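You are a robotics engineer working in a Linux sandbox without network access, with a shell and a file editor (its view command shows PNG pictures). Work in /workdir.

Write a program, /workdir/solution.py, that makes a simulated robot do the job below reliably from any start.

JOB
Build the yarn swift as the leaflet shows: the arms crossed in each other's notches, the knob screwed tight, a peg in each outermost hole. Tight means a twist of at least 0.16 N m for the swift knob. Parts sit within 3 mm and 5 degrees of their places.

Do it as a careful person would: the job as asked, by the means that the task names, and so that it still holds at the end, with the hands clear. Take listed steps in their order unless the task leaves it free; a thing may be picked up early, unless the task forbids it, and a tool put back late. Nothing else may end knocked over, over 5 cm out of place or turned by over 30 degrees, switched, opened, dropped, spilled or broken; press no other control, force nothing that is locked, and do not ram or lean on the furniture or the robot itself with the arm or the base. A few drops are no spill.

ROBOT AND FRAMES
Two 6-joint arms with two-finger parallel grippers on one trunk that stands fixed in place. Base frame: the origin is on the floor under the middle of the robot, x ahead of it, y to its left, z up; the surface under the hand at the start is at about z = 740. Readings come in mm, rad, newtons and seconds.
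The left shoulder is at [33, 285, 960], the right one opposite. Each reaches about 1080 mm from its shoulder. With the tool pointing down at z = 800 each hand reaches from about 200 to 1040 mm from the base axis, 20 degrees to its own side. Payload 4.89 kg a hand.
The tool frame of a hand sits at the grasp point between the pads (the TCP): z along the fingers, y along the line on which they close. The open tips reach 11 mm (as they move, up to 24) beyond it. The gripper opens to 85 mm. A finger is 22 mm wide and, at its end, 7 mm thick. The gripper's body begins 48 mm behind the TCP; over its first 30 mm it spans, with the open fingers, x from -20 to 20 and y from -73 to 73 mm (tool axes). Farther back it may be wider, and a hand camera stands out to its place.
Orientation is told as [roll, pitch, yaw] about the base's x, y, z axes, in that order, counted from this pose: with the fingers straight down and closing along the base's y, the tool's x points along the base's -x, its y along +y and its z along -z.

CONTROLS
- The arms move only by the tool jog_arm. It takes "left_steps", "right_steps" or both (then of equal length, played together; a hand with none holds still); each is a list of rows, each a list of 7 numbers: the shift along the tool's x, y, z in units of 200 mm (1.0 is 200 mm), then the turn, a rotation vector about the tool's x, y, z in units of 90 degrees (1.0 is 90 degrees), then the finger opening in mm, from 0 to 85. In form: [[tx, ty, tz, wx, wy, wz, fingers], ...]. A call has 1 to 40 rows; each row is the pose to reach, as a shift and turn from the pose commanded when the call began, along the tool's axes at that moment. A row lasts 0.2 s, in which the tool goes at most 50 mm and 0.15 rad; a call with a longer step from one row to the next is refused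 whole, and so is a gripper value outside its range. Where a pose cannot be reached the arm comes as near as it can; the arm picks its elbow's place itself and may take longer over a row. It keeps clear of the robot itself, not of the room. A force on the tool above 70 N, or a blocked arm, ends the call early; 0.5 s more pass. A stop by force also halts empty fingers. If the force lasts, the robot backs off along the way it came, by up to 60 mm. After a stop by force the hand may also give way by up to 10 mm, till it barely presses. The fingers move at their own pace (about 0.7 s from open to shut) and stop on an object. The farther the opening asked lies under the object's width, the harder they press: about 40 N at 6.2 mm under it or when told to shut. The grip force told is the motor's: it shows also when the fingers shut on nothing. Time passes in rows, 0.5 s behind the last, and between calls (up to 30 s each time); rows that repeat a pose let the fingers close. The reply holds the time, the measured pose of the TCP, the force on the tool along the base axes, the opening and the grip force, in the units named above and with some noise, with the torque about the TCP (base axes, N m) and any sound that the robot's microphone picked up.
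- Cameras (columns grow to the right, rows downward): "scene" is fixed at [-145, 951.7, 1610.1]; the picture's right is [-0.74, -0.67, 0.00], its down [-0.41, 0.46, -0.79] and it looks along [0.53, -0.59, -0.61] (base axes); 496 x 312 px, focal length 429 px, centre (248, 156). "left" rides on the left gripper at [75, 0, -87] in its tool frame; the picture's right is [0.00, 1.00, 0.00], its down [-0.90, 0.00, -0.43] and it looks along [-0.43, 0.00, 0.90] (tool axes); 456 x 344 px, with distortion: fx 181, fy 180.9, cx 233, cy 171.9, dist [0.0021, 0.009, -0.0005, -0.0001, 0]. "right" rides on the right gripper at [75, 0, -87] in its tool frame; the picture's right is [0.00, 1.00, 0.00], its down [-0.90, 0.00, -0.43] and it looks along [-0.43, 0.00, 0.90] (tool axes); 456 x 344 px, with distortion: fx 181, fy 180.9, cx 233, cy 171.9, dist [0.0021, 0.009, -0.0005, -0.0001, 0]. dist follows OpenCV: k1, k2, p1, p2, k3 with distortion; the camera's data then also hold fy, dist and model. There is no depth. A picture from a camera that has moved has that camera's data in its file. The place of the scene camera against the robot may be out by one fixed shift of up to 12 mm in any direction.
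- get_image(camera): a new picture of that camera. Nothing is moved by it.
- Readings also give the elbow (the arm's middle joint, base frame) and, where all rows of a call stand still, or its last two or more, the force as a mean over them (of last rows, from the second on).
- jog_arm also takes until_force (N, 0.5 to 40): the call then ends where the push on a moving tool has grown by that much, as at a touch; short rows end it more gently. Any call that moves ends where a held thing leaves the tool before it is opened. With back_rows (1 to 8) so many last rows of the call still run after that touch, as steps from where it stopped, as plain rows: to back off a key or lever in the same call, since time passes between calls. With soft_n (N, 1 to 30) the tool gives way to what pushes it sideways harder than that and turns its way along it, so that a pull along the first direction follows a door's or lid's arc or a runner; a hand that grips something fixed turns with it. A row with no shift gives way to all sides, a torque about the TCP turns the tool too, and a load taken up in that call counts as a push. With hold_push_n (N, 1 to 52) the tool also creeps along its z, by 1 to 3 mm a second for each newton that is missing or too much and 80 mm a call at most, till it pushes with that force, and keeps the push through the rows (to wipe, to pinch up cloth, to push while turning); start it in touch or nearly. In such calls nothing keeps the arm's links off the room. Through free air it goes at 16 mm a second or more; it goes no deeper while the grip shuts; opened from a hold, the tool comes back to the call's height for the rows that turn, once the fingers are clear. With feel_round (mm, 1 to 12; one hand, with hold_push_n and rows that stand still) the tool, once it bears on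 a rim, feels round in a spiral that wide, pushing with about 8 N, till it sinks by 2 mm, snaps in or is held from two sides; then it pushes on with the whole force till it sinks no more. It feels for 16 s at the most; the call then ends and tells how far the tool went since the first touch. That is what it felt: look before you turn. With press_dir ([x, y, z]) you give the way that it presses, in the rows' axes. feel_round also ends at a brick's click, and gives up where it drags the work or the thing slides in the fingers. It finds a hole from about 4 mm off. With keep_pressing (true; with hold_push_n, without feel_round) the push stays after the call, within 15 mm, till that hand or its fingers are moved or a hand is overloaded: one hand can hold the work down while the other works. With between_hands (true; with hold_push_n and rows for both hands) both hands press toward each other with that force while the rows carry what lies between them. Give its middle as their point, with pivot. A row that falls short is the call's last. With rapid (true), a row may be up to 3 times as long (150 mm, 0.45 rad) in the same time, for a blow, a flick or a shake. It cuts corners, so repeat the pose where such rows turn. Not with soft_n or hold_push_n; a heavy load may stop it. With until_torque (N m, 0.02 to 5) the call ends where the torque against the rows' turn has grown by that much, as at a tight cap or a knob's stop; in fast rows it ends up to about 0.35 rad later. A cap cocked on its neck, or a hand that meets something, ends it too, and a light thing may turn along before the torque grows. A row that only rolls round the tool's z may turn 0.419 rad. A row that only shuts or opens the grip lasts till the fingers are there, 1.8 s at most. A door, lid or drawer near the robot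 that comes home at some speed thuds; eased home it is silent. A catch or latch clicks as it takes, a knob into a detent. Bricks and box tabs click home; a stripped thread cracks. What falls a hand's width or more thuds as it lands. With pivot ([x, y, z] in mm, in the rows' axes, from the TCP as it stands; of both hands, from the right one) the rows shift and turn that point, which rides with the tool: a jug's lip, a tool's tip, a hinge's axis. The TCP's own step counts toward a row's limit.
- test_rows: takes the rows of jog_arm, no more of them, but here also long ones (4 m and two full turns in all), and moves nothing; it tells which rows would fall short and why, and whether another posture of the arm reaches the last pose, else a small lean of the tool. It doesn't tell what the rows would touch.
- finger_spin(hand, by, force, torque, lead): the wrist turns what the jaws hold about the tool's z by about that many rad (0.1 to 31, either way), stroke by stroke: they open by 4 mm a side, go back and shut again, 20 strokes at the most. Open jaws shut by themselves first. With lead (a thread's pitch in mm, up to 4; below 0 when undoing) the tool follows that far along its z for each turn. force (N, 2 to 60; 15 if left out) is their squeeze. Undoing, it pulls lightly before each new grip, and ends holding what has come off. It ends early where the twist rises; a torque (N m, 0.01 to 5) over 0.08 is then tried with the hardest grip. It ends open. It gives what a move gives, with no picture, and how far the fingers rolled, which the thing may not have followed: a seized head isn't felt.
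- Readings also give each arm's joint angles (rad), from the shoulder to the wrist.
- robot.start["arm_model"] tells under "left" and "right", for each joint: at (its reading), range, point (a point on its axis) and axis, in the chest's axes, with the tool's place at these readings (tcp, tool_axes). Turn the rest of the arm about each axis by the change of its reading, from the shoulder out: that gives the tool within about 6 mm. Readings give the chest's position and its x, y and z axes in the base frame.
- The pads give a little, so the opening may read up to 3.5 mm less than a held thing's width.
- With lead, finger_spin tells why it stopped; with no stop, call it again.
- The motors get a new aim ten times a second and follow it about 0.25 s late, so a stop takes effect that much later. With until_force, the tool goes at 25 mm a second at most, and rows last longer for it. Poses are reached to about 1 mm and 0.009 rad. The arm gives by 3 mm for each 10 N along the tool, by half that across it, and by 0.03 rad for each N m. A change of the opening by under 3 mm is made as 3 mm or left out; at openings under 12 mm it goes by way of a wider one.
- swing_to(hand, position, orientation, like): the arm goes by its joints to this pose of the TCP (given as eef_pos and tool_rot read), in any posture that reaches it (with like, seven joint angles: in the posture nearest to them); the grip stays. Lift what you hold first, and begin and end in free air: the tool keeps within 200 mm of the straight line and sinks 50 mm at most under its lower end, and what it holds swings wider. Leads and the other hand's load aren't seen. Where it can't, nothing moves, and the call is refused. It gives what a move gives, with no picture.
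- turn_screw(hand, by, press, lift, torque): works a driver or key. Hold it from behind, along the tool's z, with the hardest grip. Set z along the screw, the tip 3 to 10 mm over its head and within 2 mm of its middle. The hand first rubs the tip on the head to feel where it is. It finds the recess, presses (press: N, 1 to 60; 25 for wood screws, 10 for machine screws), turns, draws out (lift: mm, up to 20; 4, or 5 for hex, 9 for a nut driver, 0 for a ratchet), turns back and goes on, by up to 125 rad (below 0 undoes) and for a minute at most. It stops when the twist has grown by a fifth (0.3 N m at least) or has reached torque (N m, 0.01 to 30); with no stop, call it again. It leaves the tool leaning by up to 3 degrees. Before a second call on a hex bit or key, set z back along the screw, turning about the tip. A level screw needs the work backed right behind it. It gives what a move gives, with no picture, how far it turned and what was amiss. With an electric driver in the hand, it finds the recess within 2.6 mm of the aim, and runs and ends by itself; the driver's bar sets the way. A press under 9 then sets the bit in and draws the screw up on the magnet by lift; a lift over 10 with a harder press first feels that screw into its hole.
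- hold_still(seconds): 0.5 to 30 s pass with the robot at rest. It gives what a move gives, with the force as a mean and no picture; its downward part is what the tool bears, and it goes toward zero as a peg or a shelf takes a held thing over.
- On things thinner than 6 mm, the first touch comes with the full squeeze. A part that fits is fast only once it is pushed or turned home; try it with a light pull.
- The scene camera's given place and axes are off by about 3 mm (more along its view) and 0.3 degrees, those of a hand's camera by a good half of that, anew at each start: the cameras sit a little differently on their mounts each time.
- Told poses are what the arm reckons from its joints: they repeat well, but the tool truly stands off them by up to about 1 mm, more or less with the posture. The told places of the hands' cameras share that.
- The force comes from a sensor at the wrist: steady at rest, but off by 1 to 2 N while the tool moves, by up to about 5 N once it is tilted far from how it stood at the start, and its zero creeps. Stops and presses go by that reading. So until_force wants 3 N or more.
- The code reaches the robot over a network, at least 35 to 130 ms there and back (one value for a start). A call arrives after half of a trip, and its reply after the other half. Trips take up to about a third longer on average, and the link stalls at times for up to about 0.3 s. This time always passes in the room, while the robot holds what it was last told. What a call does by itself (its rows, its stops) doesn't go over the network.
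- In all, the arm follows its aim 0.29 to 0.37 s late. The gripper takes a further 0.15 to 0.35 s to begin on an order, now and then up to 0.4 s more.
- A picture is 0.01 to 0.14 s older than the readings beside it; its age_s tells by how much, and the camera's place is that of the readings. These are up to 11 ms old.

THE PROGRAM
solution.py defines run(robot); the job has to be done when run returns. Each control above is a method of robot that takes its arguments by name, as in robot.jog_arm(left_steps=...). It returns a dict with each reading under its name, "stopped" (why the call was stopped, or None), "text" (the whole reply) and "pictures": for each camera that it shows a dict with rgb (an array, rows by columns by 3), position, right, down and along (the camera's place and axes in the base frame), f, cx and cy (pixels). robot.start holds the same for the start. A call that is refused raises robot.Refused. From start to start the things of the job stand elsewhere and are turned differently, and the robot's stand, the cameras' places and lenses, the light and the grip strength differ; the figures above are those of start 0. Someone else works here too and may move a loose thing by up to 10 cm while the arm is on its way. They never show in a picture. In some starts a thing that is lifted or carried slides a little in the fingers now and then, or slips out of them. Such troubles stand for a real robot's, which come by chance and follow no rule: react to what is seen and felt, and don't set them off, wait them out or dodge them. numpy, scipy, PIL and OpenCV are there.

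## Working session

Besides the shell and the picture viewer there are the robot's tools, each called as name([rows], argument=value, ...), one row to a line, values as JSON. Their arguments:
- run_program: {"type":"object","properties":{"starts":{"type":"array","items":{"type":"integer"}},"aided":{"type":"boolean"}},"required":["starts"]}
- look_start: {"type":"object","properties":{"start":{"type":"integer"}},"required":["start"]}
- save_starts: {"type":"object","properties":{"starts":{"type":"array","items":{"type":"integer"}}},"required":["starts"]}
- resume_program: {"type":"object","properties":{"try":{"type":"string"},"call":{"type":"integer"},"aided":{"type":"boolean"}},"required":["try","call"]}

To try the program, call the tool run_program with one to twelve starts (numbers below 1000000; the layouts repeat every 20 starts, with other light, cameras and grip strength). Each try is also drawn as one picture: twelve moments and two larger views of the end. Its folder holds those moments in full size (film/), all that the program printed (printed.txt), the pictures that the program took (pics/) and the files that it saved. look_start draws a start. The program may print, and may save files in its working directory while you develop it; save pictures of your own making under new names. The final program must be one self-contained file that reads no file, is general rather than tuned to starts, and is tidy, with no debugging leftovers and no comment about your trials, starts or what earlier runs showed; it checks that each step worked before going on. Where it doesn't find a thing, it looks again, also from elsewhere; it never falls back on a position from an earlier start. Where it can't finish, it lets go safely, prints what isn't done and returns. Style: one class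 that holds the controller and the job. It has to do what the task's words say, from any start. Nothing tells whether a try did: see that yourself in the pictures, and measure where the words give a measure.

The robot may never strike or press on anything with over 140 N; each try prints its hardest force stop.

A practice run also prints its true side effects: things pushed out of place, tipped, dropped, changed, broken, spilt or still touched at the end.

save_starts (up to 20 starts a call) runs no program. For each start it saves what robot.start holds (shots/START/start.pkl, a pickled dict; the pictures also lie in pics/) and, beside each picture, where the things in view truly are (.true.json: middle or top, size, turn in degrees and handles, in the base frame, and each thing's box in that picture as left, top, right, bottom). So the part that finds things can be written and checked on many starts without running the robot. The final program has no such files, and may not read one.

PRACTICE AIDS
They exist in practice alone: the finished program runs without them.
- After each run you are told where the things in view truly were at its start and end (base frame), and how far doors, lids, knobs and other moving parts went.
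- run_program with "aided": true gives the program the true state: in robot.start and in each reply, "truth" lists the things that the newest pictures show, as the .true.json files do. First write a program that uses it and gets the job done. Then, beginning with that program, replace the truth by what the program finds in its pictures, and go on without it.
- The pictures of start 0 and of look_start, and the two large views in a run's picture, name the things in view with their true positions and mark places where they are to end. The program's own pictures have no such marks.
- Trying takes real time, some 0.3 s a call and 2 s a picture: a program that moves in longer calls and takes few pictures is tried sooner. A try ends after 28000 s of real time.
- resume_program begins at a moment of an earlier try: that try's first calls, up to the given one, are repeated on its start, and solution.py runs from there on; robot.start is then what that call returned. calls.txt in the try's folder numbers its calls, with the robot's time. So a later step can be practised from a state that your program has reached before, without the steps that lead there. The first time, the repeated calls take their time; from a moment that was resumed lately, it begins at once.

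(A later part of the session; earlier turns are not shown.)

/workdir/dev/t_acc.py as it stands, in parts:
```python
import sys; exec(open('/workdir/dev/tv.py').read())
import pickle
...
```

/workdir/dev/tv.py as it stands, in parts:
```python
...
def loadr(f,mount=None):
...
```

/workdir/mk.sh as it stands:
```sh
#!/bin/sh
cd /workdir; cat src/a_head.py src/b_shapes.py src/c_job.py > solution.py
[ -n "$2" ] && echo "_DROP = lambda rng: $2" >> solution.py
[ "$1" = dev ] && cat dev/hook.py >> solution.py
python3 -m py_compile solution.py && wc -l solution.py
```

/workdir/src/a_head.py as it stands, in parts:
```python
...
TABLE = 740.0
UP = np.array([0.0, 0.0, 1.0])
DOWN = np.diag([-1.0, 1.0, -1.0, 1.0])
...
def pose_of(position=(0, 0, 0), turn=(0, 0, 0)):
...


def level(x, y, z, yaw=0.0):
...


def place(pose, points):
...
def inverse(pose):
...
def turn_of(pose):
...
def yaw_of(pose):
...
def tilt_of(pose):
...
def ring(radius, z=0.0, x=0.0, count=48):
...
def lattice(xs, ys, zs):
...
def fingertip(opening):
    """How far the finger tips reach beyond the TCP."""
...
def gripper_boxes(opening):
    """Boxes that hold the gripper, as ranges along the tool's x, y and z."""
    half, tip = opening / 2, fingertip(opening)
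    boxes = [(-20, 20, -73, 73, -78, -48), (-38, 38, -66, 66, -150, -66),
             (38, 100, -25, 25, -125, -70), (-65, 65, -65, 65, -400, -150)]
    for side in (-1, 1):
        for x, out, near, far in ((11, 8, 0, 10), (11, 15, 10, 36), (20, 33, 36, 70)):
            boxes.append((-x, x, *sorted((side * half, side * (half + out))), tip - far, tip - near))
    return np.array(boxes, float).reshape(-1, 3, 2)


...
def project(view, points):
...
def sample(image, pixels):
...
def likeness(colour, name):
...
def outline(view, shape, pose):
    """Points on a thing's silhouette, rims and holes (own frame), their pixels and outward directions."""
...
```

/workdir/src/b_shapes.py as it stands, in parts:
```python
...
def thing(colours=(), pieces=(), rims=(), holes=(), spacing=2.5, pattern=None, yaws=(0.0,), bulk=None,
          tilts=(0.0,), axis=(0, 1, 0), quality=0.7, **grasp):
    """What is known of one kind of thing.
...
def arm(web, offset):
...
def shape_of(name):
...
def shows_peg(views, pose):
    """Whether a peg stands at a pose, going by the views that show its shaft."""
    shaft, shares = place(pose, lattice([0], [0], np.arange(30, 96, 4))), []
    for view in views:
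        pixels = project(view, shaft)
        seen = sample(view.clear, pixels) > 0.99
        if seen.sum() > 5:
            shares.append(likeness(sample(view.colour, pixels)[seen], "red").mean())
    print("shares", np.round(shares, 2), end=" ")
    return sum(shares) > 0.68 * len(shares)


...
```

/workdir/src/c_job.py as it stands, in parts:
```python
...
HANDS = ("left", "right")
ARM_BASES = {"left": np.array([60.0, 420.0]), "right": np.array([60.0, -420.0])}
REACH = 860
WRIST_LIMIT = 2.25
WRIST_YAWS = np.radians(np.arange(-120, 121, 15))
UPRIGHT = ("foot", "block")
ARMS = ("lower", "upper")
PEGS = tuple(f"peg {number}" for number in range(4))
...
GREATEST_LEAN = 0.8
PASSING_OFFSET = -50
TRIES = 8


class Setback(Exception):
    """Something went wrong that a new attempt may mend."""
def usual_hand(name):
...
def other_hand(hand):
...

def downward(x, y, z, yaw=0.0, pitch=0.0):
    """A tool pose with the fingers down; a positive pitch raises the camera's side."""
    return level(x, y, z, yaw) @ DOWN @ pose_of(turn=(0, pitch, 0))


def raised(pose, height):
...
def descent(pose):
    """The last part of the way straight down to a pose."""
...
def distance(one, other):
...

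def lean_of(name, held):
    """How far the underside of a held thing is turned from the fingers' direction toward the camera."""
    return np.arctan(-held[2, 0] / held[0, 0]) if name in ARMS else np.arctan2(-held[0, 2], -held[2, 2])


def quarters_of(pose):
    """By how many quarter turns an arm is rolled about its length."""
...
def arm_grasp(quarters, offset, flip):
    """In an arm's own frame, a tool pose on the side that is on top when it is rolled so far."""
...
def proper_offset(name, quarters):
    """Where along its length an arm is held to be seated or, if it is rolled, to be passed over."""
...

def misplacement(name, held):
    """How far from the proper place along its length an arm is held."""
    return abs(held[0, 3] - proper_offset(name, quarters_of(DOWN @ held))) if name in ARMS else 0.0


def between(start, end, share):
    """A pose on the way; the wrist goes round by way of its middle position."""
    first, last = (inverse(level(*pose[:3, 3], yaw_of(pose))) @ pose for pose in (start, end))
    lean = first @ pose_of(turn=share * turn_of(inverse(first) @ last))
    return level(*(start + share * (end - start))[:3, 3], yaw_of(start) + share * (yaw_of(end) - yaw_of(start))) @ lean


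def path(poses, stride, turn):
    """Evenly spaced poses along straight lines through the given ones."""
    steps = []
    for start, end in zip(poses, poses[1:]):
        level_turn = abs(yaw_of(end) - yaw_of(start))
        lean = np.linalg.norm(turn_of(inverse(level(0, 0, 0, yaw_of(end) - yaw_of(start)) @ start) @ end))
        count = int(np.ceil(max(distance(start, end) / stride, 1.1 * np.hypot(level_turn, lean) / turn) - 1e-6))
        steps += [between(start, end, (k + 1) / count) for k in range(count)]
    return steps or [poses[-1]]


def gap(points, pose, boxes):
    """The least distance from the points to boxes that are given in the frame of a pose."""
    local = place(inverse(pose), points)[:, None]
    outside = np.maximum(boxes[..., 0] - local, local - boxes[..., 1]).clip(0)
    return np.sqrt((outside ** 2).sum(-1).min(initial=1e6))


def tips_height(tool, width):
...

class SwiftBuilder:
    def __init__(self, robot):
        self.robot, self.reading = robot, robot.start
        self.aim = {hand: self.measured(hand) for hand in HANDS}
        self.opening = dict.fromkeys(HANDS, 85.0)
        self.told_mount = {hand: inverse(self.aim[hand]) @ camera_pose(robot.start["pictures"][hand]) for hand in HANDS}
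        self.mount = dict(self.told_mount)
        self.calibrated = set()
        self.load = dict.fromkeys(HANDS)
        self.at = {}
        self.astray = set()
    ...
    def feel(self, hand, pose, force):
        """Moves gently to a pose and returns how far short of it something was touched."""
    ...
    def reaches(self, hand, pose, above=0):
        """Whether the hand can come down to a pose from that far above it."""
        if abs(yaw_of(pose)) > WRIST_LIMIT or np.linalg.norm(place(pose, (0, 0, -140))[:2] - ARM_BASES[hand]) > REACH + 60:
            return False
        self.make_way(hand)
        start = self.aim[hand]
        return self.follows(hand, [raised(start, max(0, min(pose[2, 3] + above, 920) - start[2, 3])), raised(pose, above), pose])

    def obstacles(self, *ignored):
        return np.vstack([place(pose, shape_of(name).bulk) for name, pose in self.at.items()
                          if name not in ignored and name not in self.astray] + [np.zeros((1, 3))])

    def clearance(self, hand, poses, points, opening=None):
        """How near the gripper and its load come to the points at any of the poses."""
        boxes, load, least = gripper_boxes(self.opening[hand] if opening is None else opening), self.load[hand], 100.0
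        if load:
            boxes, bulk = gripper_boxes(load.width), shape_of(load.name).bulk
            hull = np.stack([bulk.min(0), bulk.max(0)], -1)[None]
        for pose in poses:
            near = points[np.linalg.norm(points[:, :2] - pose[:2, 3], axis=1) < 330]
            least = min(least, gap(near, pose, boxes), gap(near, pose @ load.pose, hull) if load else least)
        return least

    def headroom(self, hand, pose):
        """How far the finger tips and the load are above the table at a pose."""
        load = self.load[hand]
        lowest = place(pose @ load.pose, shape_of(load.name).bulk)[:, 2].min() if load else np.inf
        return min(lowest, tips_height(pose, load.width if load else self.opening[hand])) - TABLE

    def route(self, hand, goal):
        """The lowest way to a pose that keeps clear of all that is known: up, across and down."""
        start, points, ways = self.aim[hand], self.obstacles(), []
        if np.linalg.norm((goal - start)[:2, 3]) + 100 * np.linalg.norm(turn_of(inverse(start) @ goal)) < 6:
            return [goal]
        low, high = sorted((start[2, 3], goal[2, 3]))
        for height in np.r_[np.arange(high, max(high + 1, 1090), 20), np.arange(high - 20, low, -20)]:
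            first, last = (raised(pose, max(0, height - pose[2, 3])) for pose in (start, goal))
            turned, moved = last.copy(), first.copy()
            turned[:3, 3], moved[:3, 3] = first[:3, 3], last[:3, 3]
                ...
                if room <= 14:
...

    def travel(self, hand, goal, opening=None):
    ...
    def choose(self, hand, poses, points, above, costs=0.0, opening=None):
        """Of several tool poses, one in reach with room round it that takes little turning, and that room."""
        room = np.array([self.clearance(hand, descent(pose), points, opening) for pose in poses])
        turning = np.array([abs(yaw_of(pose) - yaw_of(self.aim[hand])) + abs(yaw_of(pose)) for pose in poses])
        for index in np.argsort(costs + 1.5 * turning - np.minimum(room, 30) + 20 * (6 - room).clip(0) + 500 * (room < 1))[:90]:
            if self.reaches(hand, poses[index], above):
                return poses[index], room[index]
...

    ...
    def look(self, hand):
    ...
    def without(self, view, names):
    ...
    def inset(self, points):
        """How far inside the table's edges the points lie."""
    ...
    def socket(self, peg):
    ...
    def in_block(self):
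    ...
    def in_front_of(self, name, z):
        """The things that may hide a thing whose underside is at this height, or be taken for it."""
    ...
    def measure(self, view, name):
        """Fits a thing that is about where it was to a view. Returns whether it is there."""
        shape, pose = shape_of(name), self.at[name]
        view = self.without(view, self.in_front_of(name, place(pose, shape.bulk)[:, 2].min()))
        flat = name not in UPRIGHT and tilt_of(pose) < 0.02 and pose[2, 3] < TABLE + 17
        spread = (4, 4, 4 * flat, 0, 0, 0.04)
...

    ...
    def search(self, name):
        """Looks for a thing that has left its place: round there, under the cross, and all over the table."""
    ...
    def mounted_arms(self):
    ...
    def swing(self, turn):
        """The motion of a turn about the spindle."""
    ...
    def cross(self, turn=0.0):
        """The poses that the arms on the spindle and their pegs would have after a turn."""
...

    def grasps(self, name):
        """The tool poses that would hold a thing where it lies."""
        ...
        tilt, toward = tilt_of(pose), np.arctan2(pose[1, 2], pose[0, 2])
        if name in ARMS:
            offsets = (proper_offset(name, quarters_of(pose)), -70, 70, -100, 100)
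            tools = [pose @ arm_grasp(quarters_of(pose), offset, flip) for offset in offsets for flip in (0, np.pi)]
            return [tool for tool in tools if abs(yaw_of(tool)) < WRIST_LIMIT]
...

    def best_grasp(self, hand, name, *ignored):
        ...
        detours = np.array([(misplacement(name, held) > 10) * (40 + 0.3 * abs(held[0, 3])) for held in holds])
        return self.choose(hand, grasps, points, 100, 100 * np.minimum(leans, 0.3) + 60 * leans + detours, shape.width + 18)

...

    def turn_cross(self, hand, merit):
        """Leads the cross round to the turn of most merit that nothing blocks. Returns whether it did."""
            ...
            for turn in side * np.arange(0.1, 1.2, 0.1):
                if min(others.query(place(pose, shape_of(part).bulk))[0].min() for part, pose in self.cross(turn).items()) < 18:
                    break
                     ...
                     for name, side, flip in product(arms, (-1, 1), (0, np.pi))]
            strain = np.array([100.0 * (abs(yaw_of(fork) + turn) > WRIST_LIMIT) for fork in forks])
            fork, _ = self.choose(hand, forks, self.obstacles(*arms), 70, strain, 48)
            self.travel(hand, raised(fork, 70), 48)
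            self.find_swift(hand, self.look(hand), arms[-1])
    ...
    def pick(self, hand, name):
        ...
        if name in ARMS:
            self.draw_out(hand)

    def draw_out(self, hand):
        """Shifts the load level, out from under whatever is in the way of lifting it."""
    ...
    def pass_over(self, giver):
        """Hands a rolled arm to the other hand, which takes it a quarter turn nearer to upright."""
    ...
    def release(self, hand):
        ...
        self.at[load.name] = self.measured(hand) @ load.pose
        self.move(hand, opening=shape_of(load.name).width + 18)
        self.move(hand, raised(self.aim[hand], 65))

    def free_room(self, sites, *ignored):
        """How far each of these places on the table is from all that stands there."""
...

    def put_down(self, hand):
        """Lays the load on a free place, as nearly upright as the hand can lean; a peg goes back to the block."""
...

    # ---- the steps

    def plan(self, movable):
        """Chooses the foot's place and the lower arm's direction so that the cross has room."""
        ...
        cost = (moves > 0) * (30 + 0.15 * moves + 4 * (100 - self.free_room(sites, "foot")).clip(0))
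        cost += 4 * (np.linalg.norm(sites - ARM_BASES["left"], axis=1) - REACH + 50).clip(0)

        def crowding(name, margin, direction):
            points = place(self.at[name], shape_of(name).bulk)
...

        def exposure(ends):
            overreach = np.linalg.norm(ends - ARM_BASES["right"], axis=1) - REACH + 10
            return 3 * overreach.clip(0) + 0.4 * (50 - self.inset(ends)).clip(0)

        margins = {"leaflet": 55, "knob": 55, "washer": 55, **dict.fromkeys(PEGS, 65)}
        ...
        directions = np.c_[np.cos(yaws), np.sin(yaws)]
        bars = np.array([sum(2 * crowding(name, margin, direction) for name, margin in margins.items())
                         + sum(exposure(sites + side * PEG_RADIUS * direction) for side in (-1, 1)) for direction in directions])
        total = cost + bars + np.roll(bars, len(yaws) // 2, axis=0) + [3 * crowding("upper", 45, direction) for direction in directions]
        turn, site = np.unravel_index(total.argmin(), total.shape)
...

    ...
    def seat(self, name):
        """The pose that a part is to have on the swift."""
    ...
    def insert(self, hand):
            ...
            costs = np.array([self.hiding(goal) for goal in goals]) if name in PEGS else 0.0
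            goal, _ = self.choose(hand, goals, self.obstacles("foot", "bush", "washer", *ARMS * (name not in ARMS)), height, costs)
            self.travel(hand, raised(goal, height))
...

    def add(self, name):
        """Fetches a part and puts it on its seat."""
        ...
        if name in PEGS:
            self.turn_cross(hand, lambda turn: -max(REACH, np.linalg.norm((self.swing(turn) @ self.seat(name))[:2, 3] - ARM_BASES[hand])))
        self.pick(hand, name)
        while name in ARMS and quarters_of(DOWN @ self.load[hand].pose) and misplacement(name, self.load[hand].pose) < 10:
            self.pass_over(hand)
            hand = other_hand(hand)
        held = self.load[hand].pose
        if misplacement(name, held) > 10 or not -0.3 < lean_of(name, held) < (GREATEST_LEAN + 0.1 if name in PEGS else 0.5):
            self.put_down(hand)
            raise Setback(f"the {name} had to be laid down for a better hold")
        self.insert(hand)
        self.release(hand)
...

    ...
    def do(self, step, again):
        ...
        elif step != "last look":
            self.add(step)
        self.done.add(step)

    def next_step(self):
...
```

View /workdir/runs/028_start0/film.png

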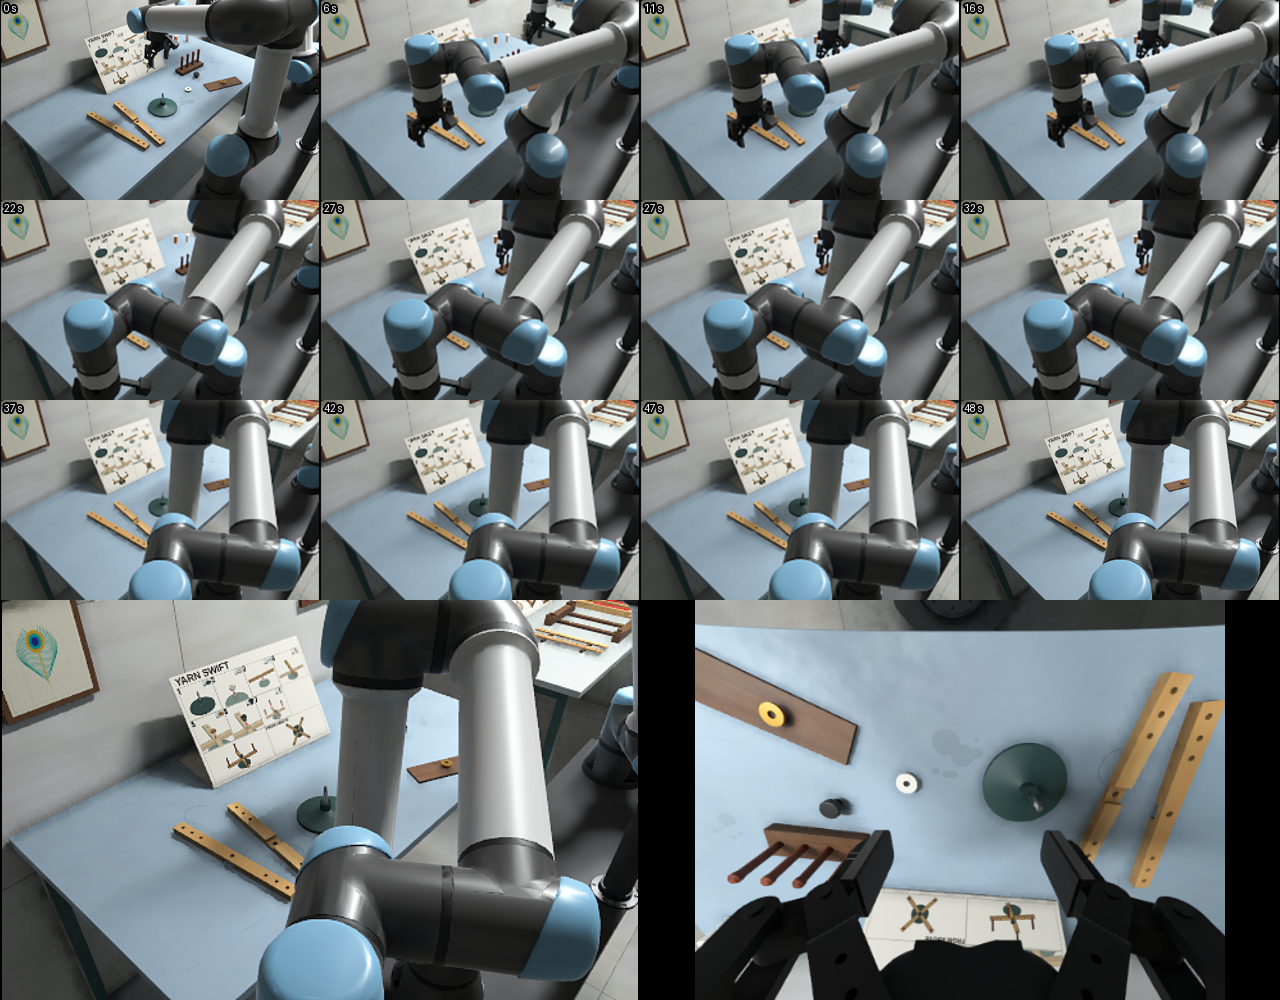

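```bash
cd /workdir; for f in a_head b_shapes c_job; do cp src/$f.py dev/${f}_028.py; done; python3 - <<'E'
import re
def sub(s,a,b,n=1):
    assert s.count(a)>=1,a
    assert n==0 or s.count(a)==n,(s.count(a),a)
    return s.replace(a,b)
p='src/a_head.py'; s=open(p).read()
s=sub(s,'''    half, tip = opening / 2, fingertip(opening)
    boxes = [(-20, 20, -73, 73, -78, -48),''','''    half, tip, body = opening / 2, fingertip(opening), 63 + opening / 8.5
    boxes = [(-20, 20, -body, body, -78, -48),''')
open(p,'w').write(s)

p='src/b_shapes.py'; s=open(p).read()
s=sub(s,'''    """Whether a peg stands at a pose, going by the views that show its shaft."""
    shaft, shares = place(pose, lattice([0], [0], np.arange(30, 96, 4))), []
    for view in views:
        pixels = project(view, shaft)
        seen = sample(view.clear, pixels) > 0.99
        if seen.sum() > 5:
            shares.append(likeness(sample(view.colour, pixels)[seen], "red").mean())
''','''    """Whether a peg stands at a pose or leans there a little, going by the views that show its shaft."""
    shaft, shares = place(pose, lattice([0], [0], np.arange(30, 96, 4))[:, None] + ring(4, count=6)), []
    for view in views:
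        pixels = project(view, shaft)
        seen = sample(view.clear, pixels).min(1) > 0.99
        if seen.sum() > 5:
            shares.append(likeness(sample(view.colour, pixels)[seen], "red").mean(0).max())
''')
open(p,'w').write(s)

p='src/c_job.py'; s=open(p).read()
s=sub(s,'''REACH = 860
WRIST_LIMIT = 2.25
''','''REACH = 860
ELBOW_ROOM = 320
EASY_YAW, GREATEST_YAW = 2.25, 3.0
''')
s=sub(s,'''PASSING_OFFSET = -50
''','''PASSING_OFFSET = -50
TIGHT_PLAY, WIDE_PLAY = 10, 18
''')
s=sub(s,'''def downward(x, y, z''','''def strain(hand, places, margin=0):
    """How far these places lie outside a hand's working area: too far off, or too near the other arm."""
    own, other = (np.linalg.norm(places - ARM_BASES[side], axis=-1) for side in (hand, other_hand(hand)))
    return np.maximum(own - REACH + margin, ELBOW_ROOM + margin - other).clip(0)


def crowding(room):
    """The cost of working with only so much room round the gripper."""
    return 20 * (6 - room).clip(0) + 500 * (room < 1) - np.minimum(room, 30)


def twisting(tools):
    """The cost of turning the wrist to these tool poses."""
    yaws = np.abs([yaw_of(tool) for tool in tools])
    return 1.5 * yaws + 40 * (yaws > EASY_YAW)


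def downward(x, y, z''')
s=sub(s,'''def misplacement(name, held):
    """How far from the proper place along its length an arm is held."""
    return abs(held[0, 3] - proper_offset(name, quarters_of(DOWN @ held))) if name in ARMS else 0.0
''','''def misplacement(name, held):
    """How far from the proper place along its length an arm is held, or how much too low another part."""
    if name in ARMS:
        return abs(held[0, 3] - proper_offset(name, quarters_of(DOWN @ held)))
    return max(0, shape_of(name).hold[2] - place(inverse(held), UP * shape_of(name).depth)[2])


def well_held(name, held):
    """Whether work can go on with this hold, without laying the part down first."""
    return misplacement(name, held) < 15 and -0.3 < lean_of(name, held) < (GREATEST_LEAN + 0.1 if name in PEGS else 0.5)
''')
s=sub(s,'''

class SwiftBuilder:''','''

def lifted_clear(tool, width, floor):
    """Keeps the finger tips above a floor, first by sliding the pads along what they hold."""
    slope, sunk = tool[2, 0], max(0, floor - tips_height(tool, width))
    tool = tool @ pose_of((np.clip(sunk * slope / (slope ** 2 + 1e-3), -8, 8), 0, 0))
    return raised(tool, max(0, floor - tips_height(tool, width)))


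def grasps(name, pose):
    """The tool poses that would hold a thing that lies at a pose."""
    shape, tilt = shape_of(name), tilt_of(pose)
    if name in ARMS:
        offsets = (proper_offset(name, quarters_of(pose)), -70, 70, -100, 100)
        return [pose @ arm_grasp(quarters_of(pose), offset, flip) for offset in offsets for flip in (0, np.pi)]
    if np.sin(tilt) < 0.15:
        holds, yaws, pitches = [shape.hold], WRIST_YAWS, (0, 0.12, 0.25, 0.45) if tilt < 1 else (0, GREATEST_LEAN)
    else:
        holds = [shape.hold, *np.outer((82, 30) if name in PEGS else (), UP)]
        yaws = np.arctan2(pose[1, 2], pose[0, 2]) + np.array([0, np.pi])
        pitches = np.unique(np.clip((-0.4, 0, 0.4, GREATEST_LEAN), -tilt, tilt))
    floor = max(TABLE + 0.8, place(pose, shape.bulk)[:, 2].min() - 2.5)
    return [lifted_clear(downward(*place(pose, hold), yaw, pitch) @ pose_of(-UP * shape.depth), shape.width, floor)
            for hold, yaw, pitch in product(holds, yaws, pitches)]


def awkwardness(name, pose, tools):
    """The cost of the hold that each of these grasps gives on a thing at a pose."""
    costs = []
    for held in (inverse(tool) @ pose for tool in tools):
        lean, off_middle = abs(lean_of(name, held)), np.linalg.norm(place(held, shape_of(name).middle)[:2])
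        costs.append(100 * min(lean, 0.3) + 60 * min(lean, 1.2) + 0.3 * off_middle + 50 * (not well_held(name, held)))
    return np.array(costs)


class SwiftBuilder:''')
s=sub(s,'''        if abs(yaw_of(pose)) > WRIST_LIMIT or np.linalg.norm(place(pose, (0, 0, -140))[:2] - ARM_BASES[hand]) > REACH + 60:
            return False
''','''        wrist = place(pose, (0, 0, -140))[:2]
        if abs(yaw_of(pose)) > GREATEST_YAW or strain(hand, wrist, -60) or np.linalg.norm(wrist - ARM_BASES[other_hand(hand)]) < ELBOW_ROOM - 15:
            return False
''')
s=sub(s,'''        """How near the gripper and its load come to the points at any of the poses."""
        boxes, load, least = gripper_boxes(self.opening[hand] if opening is None else opening), self.load[hand], 100.0
        if load:
            boxes, bulk = gripper_boxes(load.width), shape_of(load.name).bulk
''','''        """How near the hand with its load, or an empty one at this opening, comes to the points at any of the poses."""
        load, least = None if opening else self.load[hand], 100.0
        boxes = gripper_boxes(load.width if load else opening or self.opening[hand])
        if load:
            bulk = shape_of(load.name).bulk
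''')
s=sub(s,'''    def headroom(self''','''    def rooms(self, hand, poses, points, opening=None):
        return np.array([self.clearance(hand, descent(pose), points, opening) for pose in poses])

    def headroom(self''')
s=sub(s,'''        room = np.array([self.clearance(hand, descent(pose), points, opening) for pose in poses])
        turning = np.array([abs(yaw_of(pose) - yaw_of(self.aim[hand])) + abs(yaw_of(pose)) for pose in poses])
        for index in np.argsort(costs + 1.5 * turning - np.minimum(room, 30) + 20 * (6 - room).clip(0) + 500 * (room < 1))[:90]:
''','''        room = self.rooms(hand, poses, points, opening)
        turning = np.abs([yaw_of(pose) - yaw_of(self.aim[hand]) for pose in poses])
        for index in np.argsort(costs + 1.5 * turning + twisting(poses) + crowding(room))[:90]:
''')
s=sub(s,'''        """Fits a thing that is about where it was to a view. Returns whether it is there."""
        shape, pose = shape_of(name), self.at[name]
        view = self.without(view, self.in_front_of(name, place(pose, shape.bulk)[:, 2].min()))
''','''        """Fits a thing that is about where it was to a view. Returns False if the view shows that it is not."""
        shape, pose = shape_of(name), self.at[name]
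        whole, view = view, self.without(view, self.in_front_of(name, place(pose, shape.bulk)[:, 2].min()))
        if len(outline(view, shape, pose)[0]) < 0.35 * len(outline(whole, shape, pose)[0]):
            print(name, "hidden")
            return True
''')
a=s.index('    def grasps(self, name):'); b=s.index('    def turn_cross(self')
s=s[:a]+'''    def beside(self, name, *ignored):
        """The points of other things that the fingers could meet in grasping a thing."""
        points = self.obstacles(name, *ignored)
        return points[points[:, 2] > place(self.at[name], shape_of(name).bulk)[:, 2].min() + 2]

    def prospects(self, name):
        """The grasps on a thing, their costs, and the room that all but the cross leaves them."""
        tools = grasps(name, self.at[name])
        room = self.rooms(usual_hand(name), tools, self.beside(name, *self.cross()), shape_of(name).width + TIGHT_PLAY)
        return tools, awkwardness(name, self.at[name], tools) + twisting(tools), room

    def hand_for(self, name):
        """The hand on the thing's usual side, unless the other one reaches a much better grasp."""
        tools, costs, room = self.prospects(name)
        offers = [(cost + 100 * (hand != usual_hand(name)), hand, tool) for hand in HANDS for tool, cost in zip(tools, costs + crowding(room))]
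        for _, hand, tool in sorted(offers, key=lambda offer: offer[0]):
            if self.reaches(hand, tool, 100):
                return hand
        self.astray.add(name)
        raise Setback(f"the {name} is out of reach")

    def locate(self, hand, name):
        """Measures a thing from above and then from close by. Returns the grasp that the hand ends over."""
        width = shape_of(name).width
        for _ in range(7):
            sought = "block" if name in self.in_block() else name
            for close, height in enumerate((130, 75 if name == "foot" else 62 if sought == "block" else 45)):
                before = self.at[name]
                tools = grasps(name, before)
                grasp, room = self.choose(hand, tools, self.beside(name), 100, awkwardness(name, before, tools), width + TIGHT_PLAY)
                print("grasp", np.round(grasp[:3, 3]), round(yaw_of(grasp), 2), round(lean_of(name, inverse(grasp) @ before), 2), round(room, 1), end=" ")
                if close and (room < 6 or not well_held(name, inverse(grasp) @ before)) and self.uncover(hand, name):
                    break
                if close and room < 1:
                    self.dig_out(name)
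                    break
                self.travel(hand, raised(grasp, height), width + (WIDE_PLAY if room > 10 else TIGHT_PLAY))
                if not self.measure(self.look(hand), sought):
                    self.search(sought)
                    break
            else:
                if np.linalg.norm((before - self.at[name])[:2, 3]) < 5:
                    return min(grasps(name, self.at[name]), key=lambda tool: distance(grasp, tool) + 200 * angle_between(grasp, tool))
        raise Setback(f"the {name} could not be got at")

    def uncover(self, hand, name):
        """Turns the cross if that allows a much better grasp on a thing. Returns whether it did."""
        if not self.mounted_arms():
            return False
        tools, costs, room = self.prospects(name)
        costs += [1000 * (free < 1 or not self.reaches(hand, tool, 100)) for tool, free in zip(tools, room)]

        def merit(turn):
            left = self.rooms(hand, tools, bulk_of(self.cross(turn)), shape_of(name).width + TIGHT_PLAY)
            return -0.1 * (costs + crowding(np.minimum(room, left))).min()

        return self.turn_cross(hand, merit)

    def dig_out(self, name):
        """Takes the upper arm off again if it bars the way to the washer."""
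        if name != "washer" or "upper" not in self.done:
            self.astray.add(name)
            raise Setback(f"there is no room to grasp the {name}")
        hand = self.hand_for("upper")
        self.done.remove("upper")
        self.pick(hand, "upper")
        self.put_down(hand)

'''+s[b:]
s=sub(s,'''        return np.vstack([place(pose, shape_of(name).bulk) for name, pose in self.at.items()
                          if name not in ignored and name not in self.astray] + [np.zeros((1, 3))])
''','''        return bulk_of({name: pose for name, pose in self.at.items() if name not in self.astray.union(ignored)})
''')
s=sub(s,'''def gap(points''','''def bulk_of(poses):
    """The points that things take up, given their poses by name."""
    return np.vstack([np.zeros((1, 3)), *(place(pose, shape_of(name).bulk) for name, pose in poses.items())])


def gap(points''')
s=sub(s,'''def lean_of(name''','''def angle_between(one, other):
    return np.linalg.norm(turn_of(inverse(one) @ other))


def lean_of(name''')
s=sub(s,'''lean = np.linalg.norm(turn_of(inverse(level(0, 0, 0, yaw_of(end) - yaw_of(start)) @ start) @ end))''','''lean = angle_between(level(0, 0, 0, yaw_of(end) - yaw_of(start)) @ start, end)''')
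s=sub(s,'''100 * np.linalg.norm(turn_of(inverse(start) @ goal)) < 6''','''100 * angle_between(start, goal) < 6''')
s=sub(s,'''                if min(others.query(place(pose, shape_of(part).bulk))[0].min() for part, pose in self.cross(turn).items()) < 18:''','''                if others.query(bulk_of(self.cross(turn))[1:])[0].min() < 18:''')
s=sub(s,'''            strain = np.array([100.0 * (abs(yaw_of(fork) + turn) > WRIST_LIMIT) for fork in forks])
            fork, _ = self.choose(hand, forks, self.obstacles(*arms), 70, strain, 48)
''','''            costs = np.array([100.0 * (abs(yaw_of(fork) + turn) > EASY_YAW) for fork in forks])
            fork, _ = self.choose(hand, forks, self.obstacles(*arms), 70, costs, 48)
''')
s=sub(s,'''        if name in ARMS:
            self.draw_out(hand)
''','''        self.draw_out(hand)
''')
s=sub(s,"shape_of(load.name).width + 18","shape_of(load.name).width + WIDE_PLAY")
s=sub(s,"shape.width + 18","shape.width + WIDE_PLAY",2)
a=s.index('    def put_down(self'); b=s.index('    # ---- the steps')
s=s[:a]+'''    def resting_place(self, hand, tilt):
        """A tool pose that lays the load at this tilt on a free place, where it can be grasped well again."""
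        load = self.load[hand]
        shape, lean = shape_of(load.name), lean_of(load.name, load.pose)
        tool = downward(0, 0, 0, 0, np.clip(np.copysign(tilt, lean) - lean, -0.5, GREATEST_LEAN))
        tool = pose_of((-place(tool @ load.pose, shape.middle)[0], 0, -self.headroom(hand, tool))) @ tool
        regrasps = grasps(load.name, tool @ load.pose)
        regrasp = regrasps[awkwardness(load.name, tool @ load.pose, regrasps).argmin()]
        yaws = WRIST_YAWS[::2] if not tilt else (-0.5, 0, 0.5) if lean > 0 else (-2.1, 2.1)
        sites = lattice(np.arange(320, 760, 30), np.arange(-510, 511, 30), [0])[:, :2]
        spans = np.array([np.linalg.norm(sites - ARM_BASES[user], axis=1) for user in (hand, usual_hand(load.name))])
        costs = ((110 - np.minimum(self.free_room(sites), self.inset(sites))).clip(0) + np.abs(spans - 540).max(0).clip(180) / 2
                 + 0.03 * np.linalg.norm(sites - self.aim[hand][:2, 3], axis=1))
        order, points = np.argsort(costs)[:40], self.obstacles()
        stands = [level(*sites[index], 0, yaw) for index in order for yaw in yaws]
        room = self.rooms(hand, [stand @ regrasp for stand in stands], points, shape.width + WIDE_PLAY)
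        costs = np.repeat(costs[order], len(yaws)) + crowding(room - 10)
        return self.choose(hand, [stand @ tool for stand in stands], points, 30, costs)[0]

    def put_down(self, hand):
        """Lays the load down as nearly upright as the hand can lean; an upright peg goes back to the block."""
        load = self.load[hand]
        name, tilts, lean = load.name, shape_of(load.name).tilts, abs(lean_of(load.name, load.pose))
        if name in PEGS and lean < 0.5:
            goals = [self.socket(name) @ level(0, 0, 0, yaw) @ inverse(load.pose) for yaw in WRIST_YAWS]
            goal, _ = self.choose(hand, goals, self.obstacles("block"), 30)
        else:
            goal = self.resting_place(hand, next((tilt for tilt in tilts if lean - tilt < GREATEST_LEAN + 0.05), tilts[-1]))
        self.travel(hand, raised(goal, 30))
        self.feel(hand, raised(goal, -2), 4)
        self.release(hand)
        if name not in self.in_block():
            self.astray.add(name)

'''+s[b:]
s=sub(s,'''        def crowding(name, margin, direction):''','''        def nearness(name, margin, direction):''')
s=sub(s,"2 * crowding(name, margin","2 * nearness(name, margin")
s=sub(s,'3 * crowding("upper"','3 * nearness("upper"')
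s=sub(s,'''            overreach = np.linalg.norm(ends - ARM_BASES["right"], axis=1) - REACH + 10
            return 3 * overreach.clip(0) + 0.4 * (50 - self.inset(ends)).clip(0)
''','''            return 3 * strain("right", ends, 10) + 0.4 * (50 - self.inset(ends)).clip(0)
''')
s=sub(s,'''        cost += 4 * (np.linalg.norm(sites - ARM_BASES["left"], axis=1) - REACH + 50).clip(0)
''','''        cost += 4 * strain("left", sites, 50)
''')
s=sub(s,'''*ARMS * (name not in ARMS)), height, costs)''','''*ARMS * (name not in ARMS)), height + 40, costs)''')
s=sub(s,'''    def add(self, name):''','''    def add(self, name, again):''')
s=sub(s,'''            self.turn_cross(hand, lambda turn: -max(REACH, np.linalg.norm((self.swing(turn) @ self.seat(name))[:2, 3] - ARM_BASES[hand])))
''','''            self.turn_cross(hand, lambda turn: -strain(hand, (self.swing(turn) @ self.seat(name))[:2, 3], 30 * again))
''')
s=sub(s,'''        while name in ARMS and quarters_of(DOWN @ self.load[hand].pose) and misplacement(name, self.load[hand].pose) < 10:
            self.pass_over(hand)
            hand = other_hand(hand)
        held = self.load[hand].pose
        if misplacement(name, held) > 10 or not -0.3 < lean_of(name, held) < (GREATEST_LEAN + 0.1 if name in PEGS else 0.5):
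            self.put_down(hand)
            raise Setback(f"the {name} had to be laid down for a better hold")
''','''        while name in ARMS and quarters_of(DOWN @ self.load[hand].pose) and well_held(name, self.load[hand].pose):
            self.pass_over(hand)
            hand = other_hand(hand)
        if name != self.next_step() or not well_held(name, self.load[hand].pose):
            raise Setback(f"the {name} has to be laid down first")
''')
s=sub(s,"            self.add(step)\n","            self.add(step, again)\n")
open(p,'w').write(s)
E
grep -n 'WRIST_LIMIT\|self.grasps\|best_grasp' src/*.py; ./mk.sh
```

```text
1486 solution.py
```

```bash
cd /workdir; python3 - <<'E'
def sub(s,a,b,n=1):
    assert s.count(a)>=1,a
    assert n==0 or s.count(a)==n,(s.count(a),a)
    return s.replace(a,b)
p='src/c_job.py'; s=open(p).read()
s=sub(s,"np.vstack([np.zeros((1, 3)), *(place","np.vstack([np.empty((0, 3)), *(place")
s=sub(s,"bulk_of(self.cross(turn))[1:]","bulk_of(self.cross(turn))")
s=sub(s,"60 * min(lean, 1.2)","60 * lean")
s=sub(s,'''        wrist = place(pose, (0, 0, -140))[:2]
        if abs(yaw_of(pose)) > GREATEST_YAW or strain(hand, wrist, -60) or np.linalg.norm(wrist - ARM_BASES[other_hand(hand)]) < ELBOW_ROOM - 15:
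''','''        own, other = spans(hand, place(pose, (0, 0, -140))[:2])
        if abs(yaw_of(pose)) > GREATEST_YAW or own > REACH + 60 or other < ELBOW_ROOM - 15:
''')
s=sub(s,'''def strain(hand''','''def spans(hand, places):
    """How far these places are from the base of the hand's arm and from that of the other arm."""
    return [np.linalg.norm(places - ARM_BASES[side], axis=-1) for side in (hand, other_hand(hand))]


def strain(hand''')
s=sub(s,'''    own, other = (np.linalg.norm(places - ARM_BASES[side], axis=-1) for side in (hand, other_hand(hand)))
''','''    own, other = spans(hand, places)
''')
s=sub(s,'''        spans = np.array([np.linalg.norm(sites - ARM_BASES[user], axis=1) for user in (hand, usual_hand(load.name))])
        costs = ((110 - np.minimum(self.free_room(sites), self.inset(sites))).clip(0) + np.abs(spans - 540).max(0).clip(180) / 2
                 + 0.03 * np.linalg.norm(sites - self.aim[hand][:2, 3], axis=1))
''','''        costs = (110 - np.minimum(self.free_room(sites), self.inset(sites))).clip(0)
        costs += np.max([strain(user, sites, 140) + (360 - spans(user, sites)[0]).clip(0) for user in (hand, usual_hand(load.name))], axis=0) / 2
        costs += 0.03 * np.linalg.norm(sites - self.aim[hand][:2, 3], axis=1)
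''')
open(p,'w').write(s)
E
./mk.sh; grep -v '^shares\|foot seen\|upper seen' runs/025_start71/log.txt | sed -n '/-- knob/,$p' | cut -c1-200 | head -60
```

```text
1491 solution.py
-- knob t 306.8 call 264
v53rc269 knob measured [ 621.1 -410.   740.4] 1.0
v54rc273 knob measured [ 621.4 -410.1  739.5] 1.0
  DROP knob 7 16
SETBACK knob the knob is not in the fingers
-- knob t 325.9 call 280
knob searched near [482. -57. 740.] 0.96
v57rc292 v58rc296 v59rc300 knob identified [478.5 -54.3 768.4] [-0.  0. -1.] 1.0
v60rc305 knob measured [478.3 -54.6 768.4] 1.0
v61rc308 knob measured [478.4 -54.6 768.4] 1.0
SETBACK knob the knob had to be laid down for a better hold
-- knob t 374.5 call 318
knob searched near [ 540. -440.  740.] 0.84
v64rc330 v65rc334 v66rc338 knob identified [ 529.7 -431.9  748.8] [ 0.78 -0.47  0.42] 0.97
v67rc343 knob measured [ 530.  -432.2  748.8] 1.0
v68rc346 knob measured [ 530.2 -432.   748.8] 1.0
v69rc354 knob in hand [ 0.4 -1.1  2.2] 0.84 [ 1.  -1.5  1.5] [-22.2   4.6] 0.98
correction [-2.2 -0.3  1.8]
short -0.3 [-0.6, -0.4, 1.4] True
knob sits [ 0.2 -0.2  0.3] 0.0 0.86
-- tightening t 427.6 call 362
spin 8.4 [608.9, 50.7, 862.7] [-0.005, 0.002, 1.032] 
spin 16.8 [608.8, 50.8, 861.1] [-0.005, 0.001, -1.084] 
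spin 25.2 [609.4, 50.7, 859.3] [-0.011, -0.004, -0.054] 
spin 33.6 [608.7, 50.4, 857.1] [0.0, 0.007, 0.974] 
  !! 374 finger_spin t 621.2 ['stopped: the twist at the wrist rose to the torque asked for']
spin 37.0 [608.7, 50.5, 856.8] [0.002, -0.002, 0.047] the twist at the wrist rose to the torque asked for
knob sits [ 0.3 -0.3 -0. ] 0.1 0.8
-- peg 0 t 625.5 call 380
turn cross 0.0 -857 -857
v73rc385 block measured [ 706.8 -312.2  740. ] 0.99
v74rc389 block measured [ 706.6 -312.2  740. ] 0.99
v75rc397 peg 0 in hand [ 0.  -0.1  2.2] 0.9 [-1.3 -0.2  2.8] [0.4 0.1] 0.97
correction [ 0.3 -0.8  2.1]
short -0.6 [0.6, 0.6, 0.7] False
v76rc400 in hole [ 0.5 -0.6  0.1] 1.0
peg 0 sits [ 0.6  0.2 -0.3] 0.3 0.98
-- peg 1 t 653.8 call 405
turn cross 0.0 -857 -857
v78rc410 block measured [ 706.7 -312.2  740. ] 0.95
v79rc413 block measured [ 706.7 -311.7  740. ] 1.0
  DROP peg 1 9 16
SETBACK peg 1 the peg 1 is not in the fingers
-- peg 1 t 673.1 call 420
peg 1 searched near [508. -53. 740.] 0.97
v86rc449 v87rc453 v88rc457 peg 1 identified [556.7 -85.6 746.4] [-0.83  0.55  0.02] 1.0
turn cross 0.0 -857 -857
v89rc462 peg 1 measured [556.8 -85.7 746.4] 1.0
v90rc465 peg 1 measured [556.7 -85.7 746.4] 1.0
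SETBACK peg 1 the peg 1 had to be laid down for a better hold
-- peg 1 t 743.4 call 475
v95rc496 v96rc500 peg 1 searched near [ 561. -445.  740.] 0.97
v97rc504 v98rc508 v99rc512 peg 1 identified [ 533.2 -495.   745.8] [0.51 0.86 0.02] 0.98
turn cross 0.0 -857 -857
v100rc517 peg 1 measured [ 533.1 -495.1  745.8] 1.0
v101rc520 peg 1 measured [ 532.9 -495.3  745.8] 1.0
SETBACK peg 1 the peg 1 had to be laid down for a better hold
-- peg 1 t 808.1 call 529
v106rc550 v107rc554 peg 1 searched near [ 562. -445.  740.] 0.98
v108rc558 v109rc562 v110rc566 peg 1 identified [ 533.8 -494.4  746.6] [0.51 0.86 0.02] 0.99
```

```bash
cd /workdir; cat dev/t_marg.py; ls runs | sed 's/_start.*//' | uniq -c | tail -14
```

```text
import sys,glob,re,collections,numpy as np
Q=collections.defaultdict(list)
for pat in sys.argv[1:]:
  for f in sorted(glob.glob(f'/workdir/runs/{pat}*/log.txt')):
    run=f.split('/')[-2]; step=''
    for l in open(f):
        l=re.sub(r'v\d+[lr]c\d+ ','',l).strip()
        if l.startswith('--'): step=l.split()[1]
        m=re.match(r'(\w+)( \d)? (measured|seen|sits|identified) .* ([\d.]+)$',l)
        if m: Q[m.group(1)+' '+m.group(3)].append((float(m.group(4)),run))
        m=re.match(r'(\w+)( \d)? in hand \[.*?\] ([\d.]+) .* ([\d.]+)$',l)
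        if m: Q[m.group(1)+' in hand'].append((max(float(m.group(3)),float(m.group(4))),run))
        m=re.match(r'in hole .* ([\d.]+)$',l)
        if m: Q['in hole'].append((float(m.group(1)),run))
        m=re.match(r'short (\S+)',l)
        if m: Q['short '+step].append((-float(m.group(1)),run))
for k in sorted(Q):
    v=sorted(Q[k]); print(k.ljust(18),len(v),'med',np.median([a for a,_ in v]),[(a,r[-3:]) for a,r in v[:6]])
      1 015
      1 016
     12 017
      1 018
      8 019
      2 020
      8 021
     12 022
      6 023
     12 024
     12 025
      1 026
      1 027
      1 028
```

```bash
cd /workdir; cat > dev/t_plan.py <<'E'
import sys; exec(open('/workdir/dev/tv.py').read())
import pickle,re,io,contextlib
seen={}
for f in sorted(glob.glob('/workdir/runs/02[245]_*/s*_bush.pkl')+glob.glob('/workdir/runs/01[79]_*/s*_bush.pkl'),reverse=True):
    seen.setdefault(int(re.search(r'start(\d+)',f).group(1))%20,f)
for k,f in sorted(seen.items()):
    b=SwiftBuilder.__new__(SwiftBuilder); vars(b).update(pickle.load(open(f,'rb')))
    old=b.direction; o=io.StringIO()
    with contextlib.redirect_stdout(o): site=b.plan(True)
    def ends(site,d): return site+160*np.array([(np.cos(d+q*np.pi/2),np.sin(d+q*np.pi/2)) for q in range(4)])
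    a=spans('right',ends(b.at['foot'][:2,3],old)); n=spans('right',ends(site,b.direction))
    print(k,o.getvalue().strip(),'| old',round(np.degrees(old)),a[0].max().round(),a[1].min().round(),'new',n[0].max().round(),n[1].min().round())
E
python3 dev/t_plan.py
cat > dev/t_pegs.py <<'E'
import sys; exec(open('/workdir/dev/tv.py').read())
import io,contextlib,re
res=[]
for d in sorted(glob.glob('/workdir/runs/02[45]_*')):
    V=[]
    for f in sorted(glob.glob(d+'/v*.pkl')):
        who=pickle.load(open(f,'rb'))['who']
        if who=='count_pegs/circle': V.append(loadr(f))
        elif V:
            b=SwiftBuilder.__new__(SwiftBuilder); b.at=V[-1].d.at; b.holes=V[-1].d.holes
            T=[t for v in V for t in (v.truth or []) if 'yarn peg'==t.get('name')]
            for p in PEGS:
                seat=b.seat(p); true=any(np.linalg.norm(np.array(t['middle'])-seat[:3,3]-(0,0,52))<15 for t in T)
                o=io.StringIO()
                with contextlib.redirect_stdout(o): shows_peg(V,seat)
                sh=[float(x) for x in re.findall(r'[\d.]+',o.getvalue())]
                res.append((true,round(np.mean(sh),2) if sh else -1,d[-8:],sh))
            V=[]
print(sorted(r for r in res if r[0])[:8]); print(sorted(r for r in res if not r[0])[-8:]); print(len(res))
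E
python3 dev/t_pegs.py | sed 's/np.float64//g'
```

```text
0 plan [513.  64.] [513.  64.] 55.0 0.0 | old 55 822.0 417.0 new 822.0 417.0
1 plan [554.  91.] [554.  91.] 80.0 13.3 | old 80 848.0 451.0 new 848.0 451.0
2 plan [655. -29.] [655. -29.] 70.0 0.0 | old 70 846.0 594.0 new 846.0 594.0
3 plan [500. 145.] [500. 145.] 14.999999999999998 35.7 | old 15 849.0 417.0 new 849.0 417.0
4 plan [588.  51.] [588.  51.] 75.0 3.4 | old 75 846.0 497.0 new 846.0 497.0
5 plan [578.  30.] [578.  30.] 35.0 14.9 | old 35 845.0 499.0 new 845.0 499.0
6 plan [453.  68.] [453.  68.] 85.0 0.1 | old 85 764.0 411.0 new 764.0 411.0
7 plan [600.  34.] [600.  34.] 70.0 3.0 | old 70 848.0 511.0 new 848.0 511.0
8 plan [449. 167.] [449. 167.] 29.999999999999996 7.8 | old 30 850.0 329.0 new 850.0 329.0
9 plan [613.  -9.] [613.  -9.] 25.0 7.9 | old 115 847.0 563.0 new 847.0 563.0
10 plan [591.  73.] [591.  73.] 85.0 9.5 | old 85 850.0 499.0 new 850.0 499.0
11 plan [609.  50.] [609.  50.] 175.0 2.1 | old 175 845.0 527.0 new 845.0 527.0
12 plan [564. -88.] [564. -88.] 35.0 20.7 | old 35 763.0 558.0 new 763.0 558.0
13 plan [491.  -3.] [491.  -3.] 40.0 0.0 | old 40 759.0 445.0 new 759.0 445.0
14 plan [375.  70.] [375.  70.] 70.0 21.2 | old 60 742.0 322.0 new 739.0 338.0
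15 plan [489. -93.] [489. -93.] 35.0 4.0 | old 35 699.0 510.0 new 699.0 510.0
16 plan [420. 168.] [490. 118.] 45.0 42.9 | old 15 813.0 333.0 new 848.0 369.0
17 plan [540. 128.] [540. 128.] 5.0 4.8 | old 5 851.0 443.0 new 851.0 443.0
18 plan [ 658. -108.] [ 658. -108.] 55.0 6.0 | old 55 820.0 639.0 new 820.0 639.0
19 plan [588. -48.] [588. -48.] 75.0 0.0 | old 75 776.0 567.0 new 776.0 567.0Traceback (most recent call last):
  File "/workdir/dev/t_pegs.py", line 13, in <module>
    seat=b.seat(p); true=any(np.linalg.norm(np.array(t['middle'])-seat[:3,3]-(0,0,52))<15 for t in T)
                         ~~~^^^^^^^^^^^^^^^^^^^^^^^^^^^^^^^^^^^^^^^^^^^^^^^^^^^^^^^^^^^^^^^^^^^^^^^^^
  File "/workdir/dev/t_pegs.py", line 13, in <genexpr>
    seat=b.seat(p); true=any(np.linalg.norm(np.array(t['middle'])-seat[:3,3]-(0,0,52))<15 for t in T)
                                                     ~^^^^^^^^^^
KeyError: 'middle'
```

```bash
cd /workdir; grep -H plan runs/*_start116/log.txt runs/*_start36/log.txt runs/*_start16/log.txt; python3 - <<'E'
import pickle,glob
exec(open('/workdir/dev/tv.py').read())
d=pickle.load(open(sorted(glob.glob('/workdir/runs/024_start100/v*.pkl'))[-3],'rb')); print(d['who'],d['truth'][:3])
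E
```

```text
runs/025_start116/log.txt:v7lc22 v8lc26 v9lc30 v10lc34 v11lc38 plan [420. 168.] [420. 168.] 14.999999999999998 43.9
runs/025_start116/log.txt:v14rc50 v15rc54 v16rc58 v17rc62 v18rc66 plan [420. 168.] [420. 168.] 14.999999999999998 43.7
runs/025_start116/log.txt:plan [420. 168.] [420. 168.] 14.999999999999998 43.7
runs/017_start36/log.txt:v7lc20 v8lc23 v9lc26 plan [419. 169.] [419. 169.] 75.0 44.2
runs/017_start36/log.txt:v12rc38 v13rc41 v14rc44 plan [419. 168.] [419. 168.] 14.999999999999998 44.1
runs/017_start36/log.txt:plan [419. 168.] [419. 168.] 14.999999999999998 44.1
count_pegs/circle [{'name': 'swift foot', 'centre': [468.0, 182.0, 786.0], 'size': [144.0, 144.0, 93.0], 'yaw': 150.0, 'tilt': 0, 'foot_top_z': [740.0, 833.0]}, {'name': 'bearing bush', 'centre': [468.0, 183.0, 791.0], 'size': [36.0, 36.0, 12.0], 'yaw': -149.0, 'tilt': 0, 'foot_top_z': [785.0, 797.0]}, {'name': 'swift arm', 'centre': [469.0, 182.0, 806.0], 'size': [360.0, 30.0, 18.0], 'yaw': 9.0, 'tilt': 0, 'foot_top_z': [797.0, 815.0]}]grep: runs/*_start16/log.txt: No such file or directory
```

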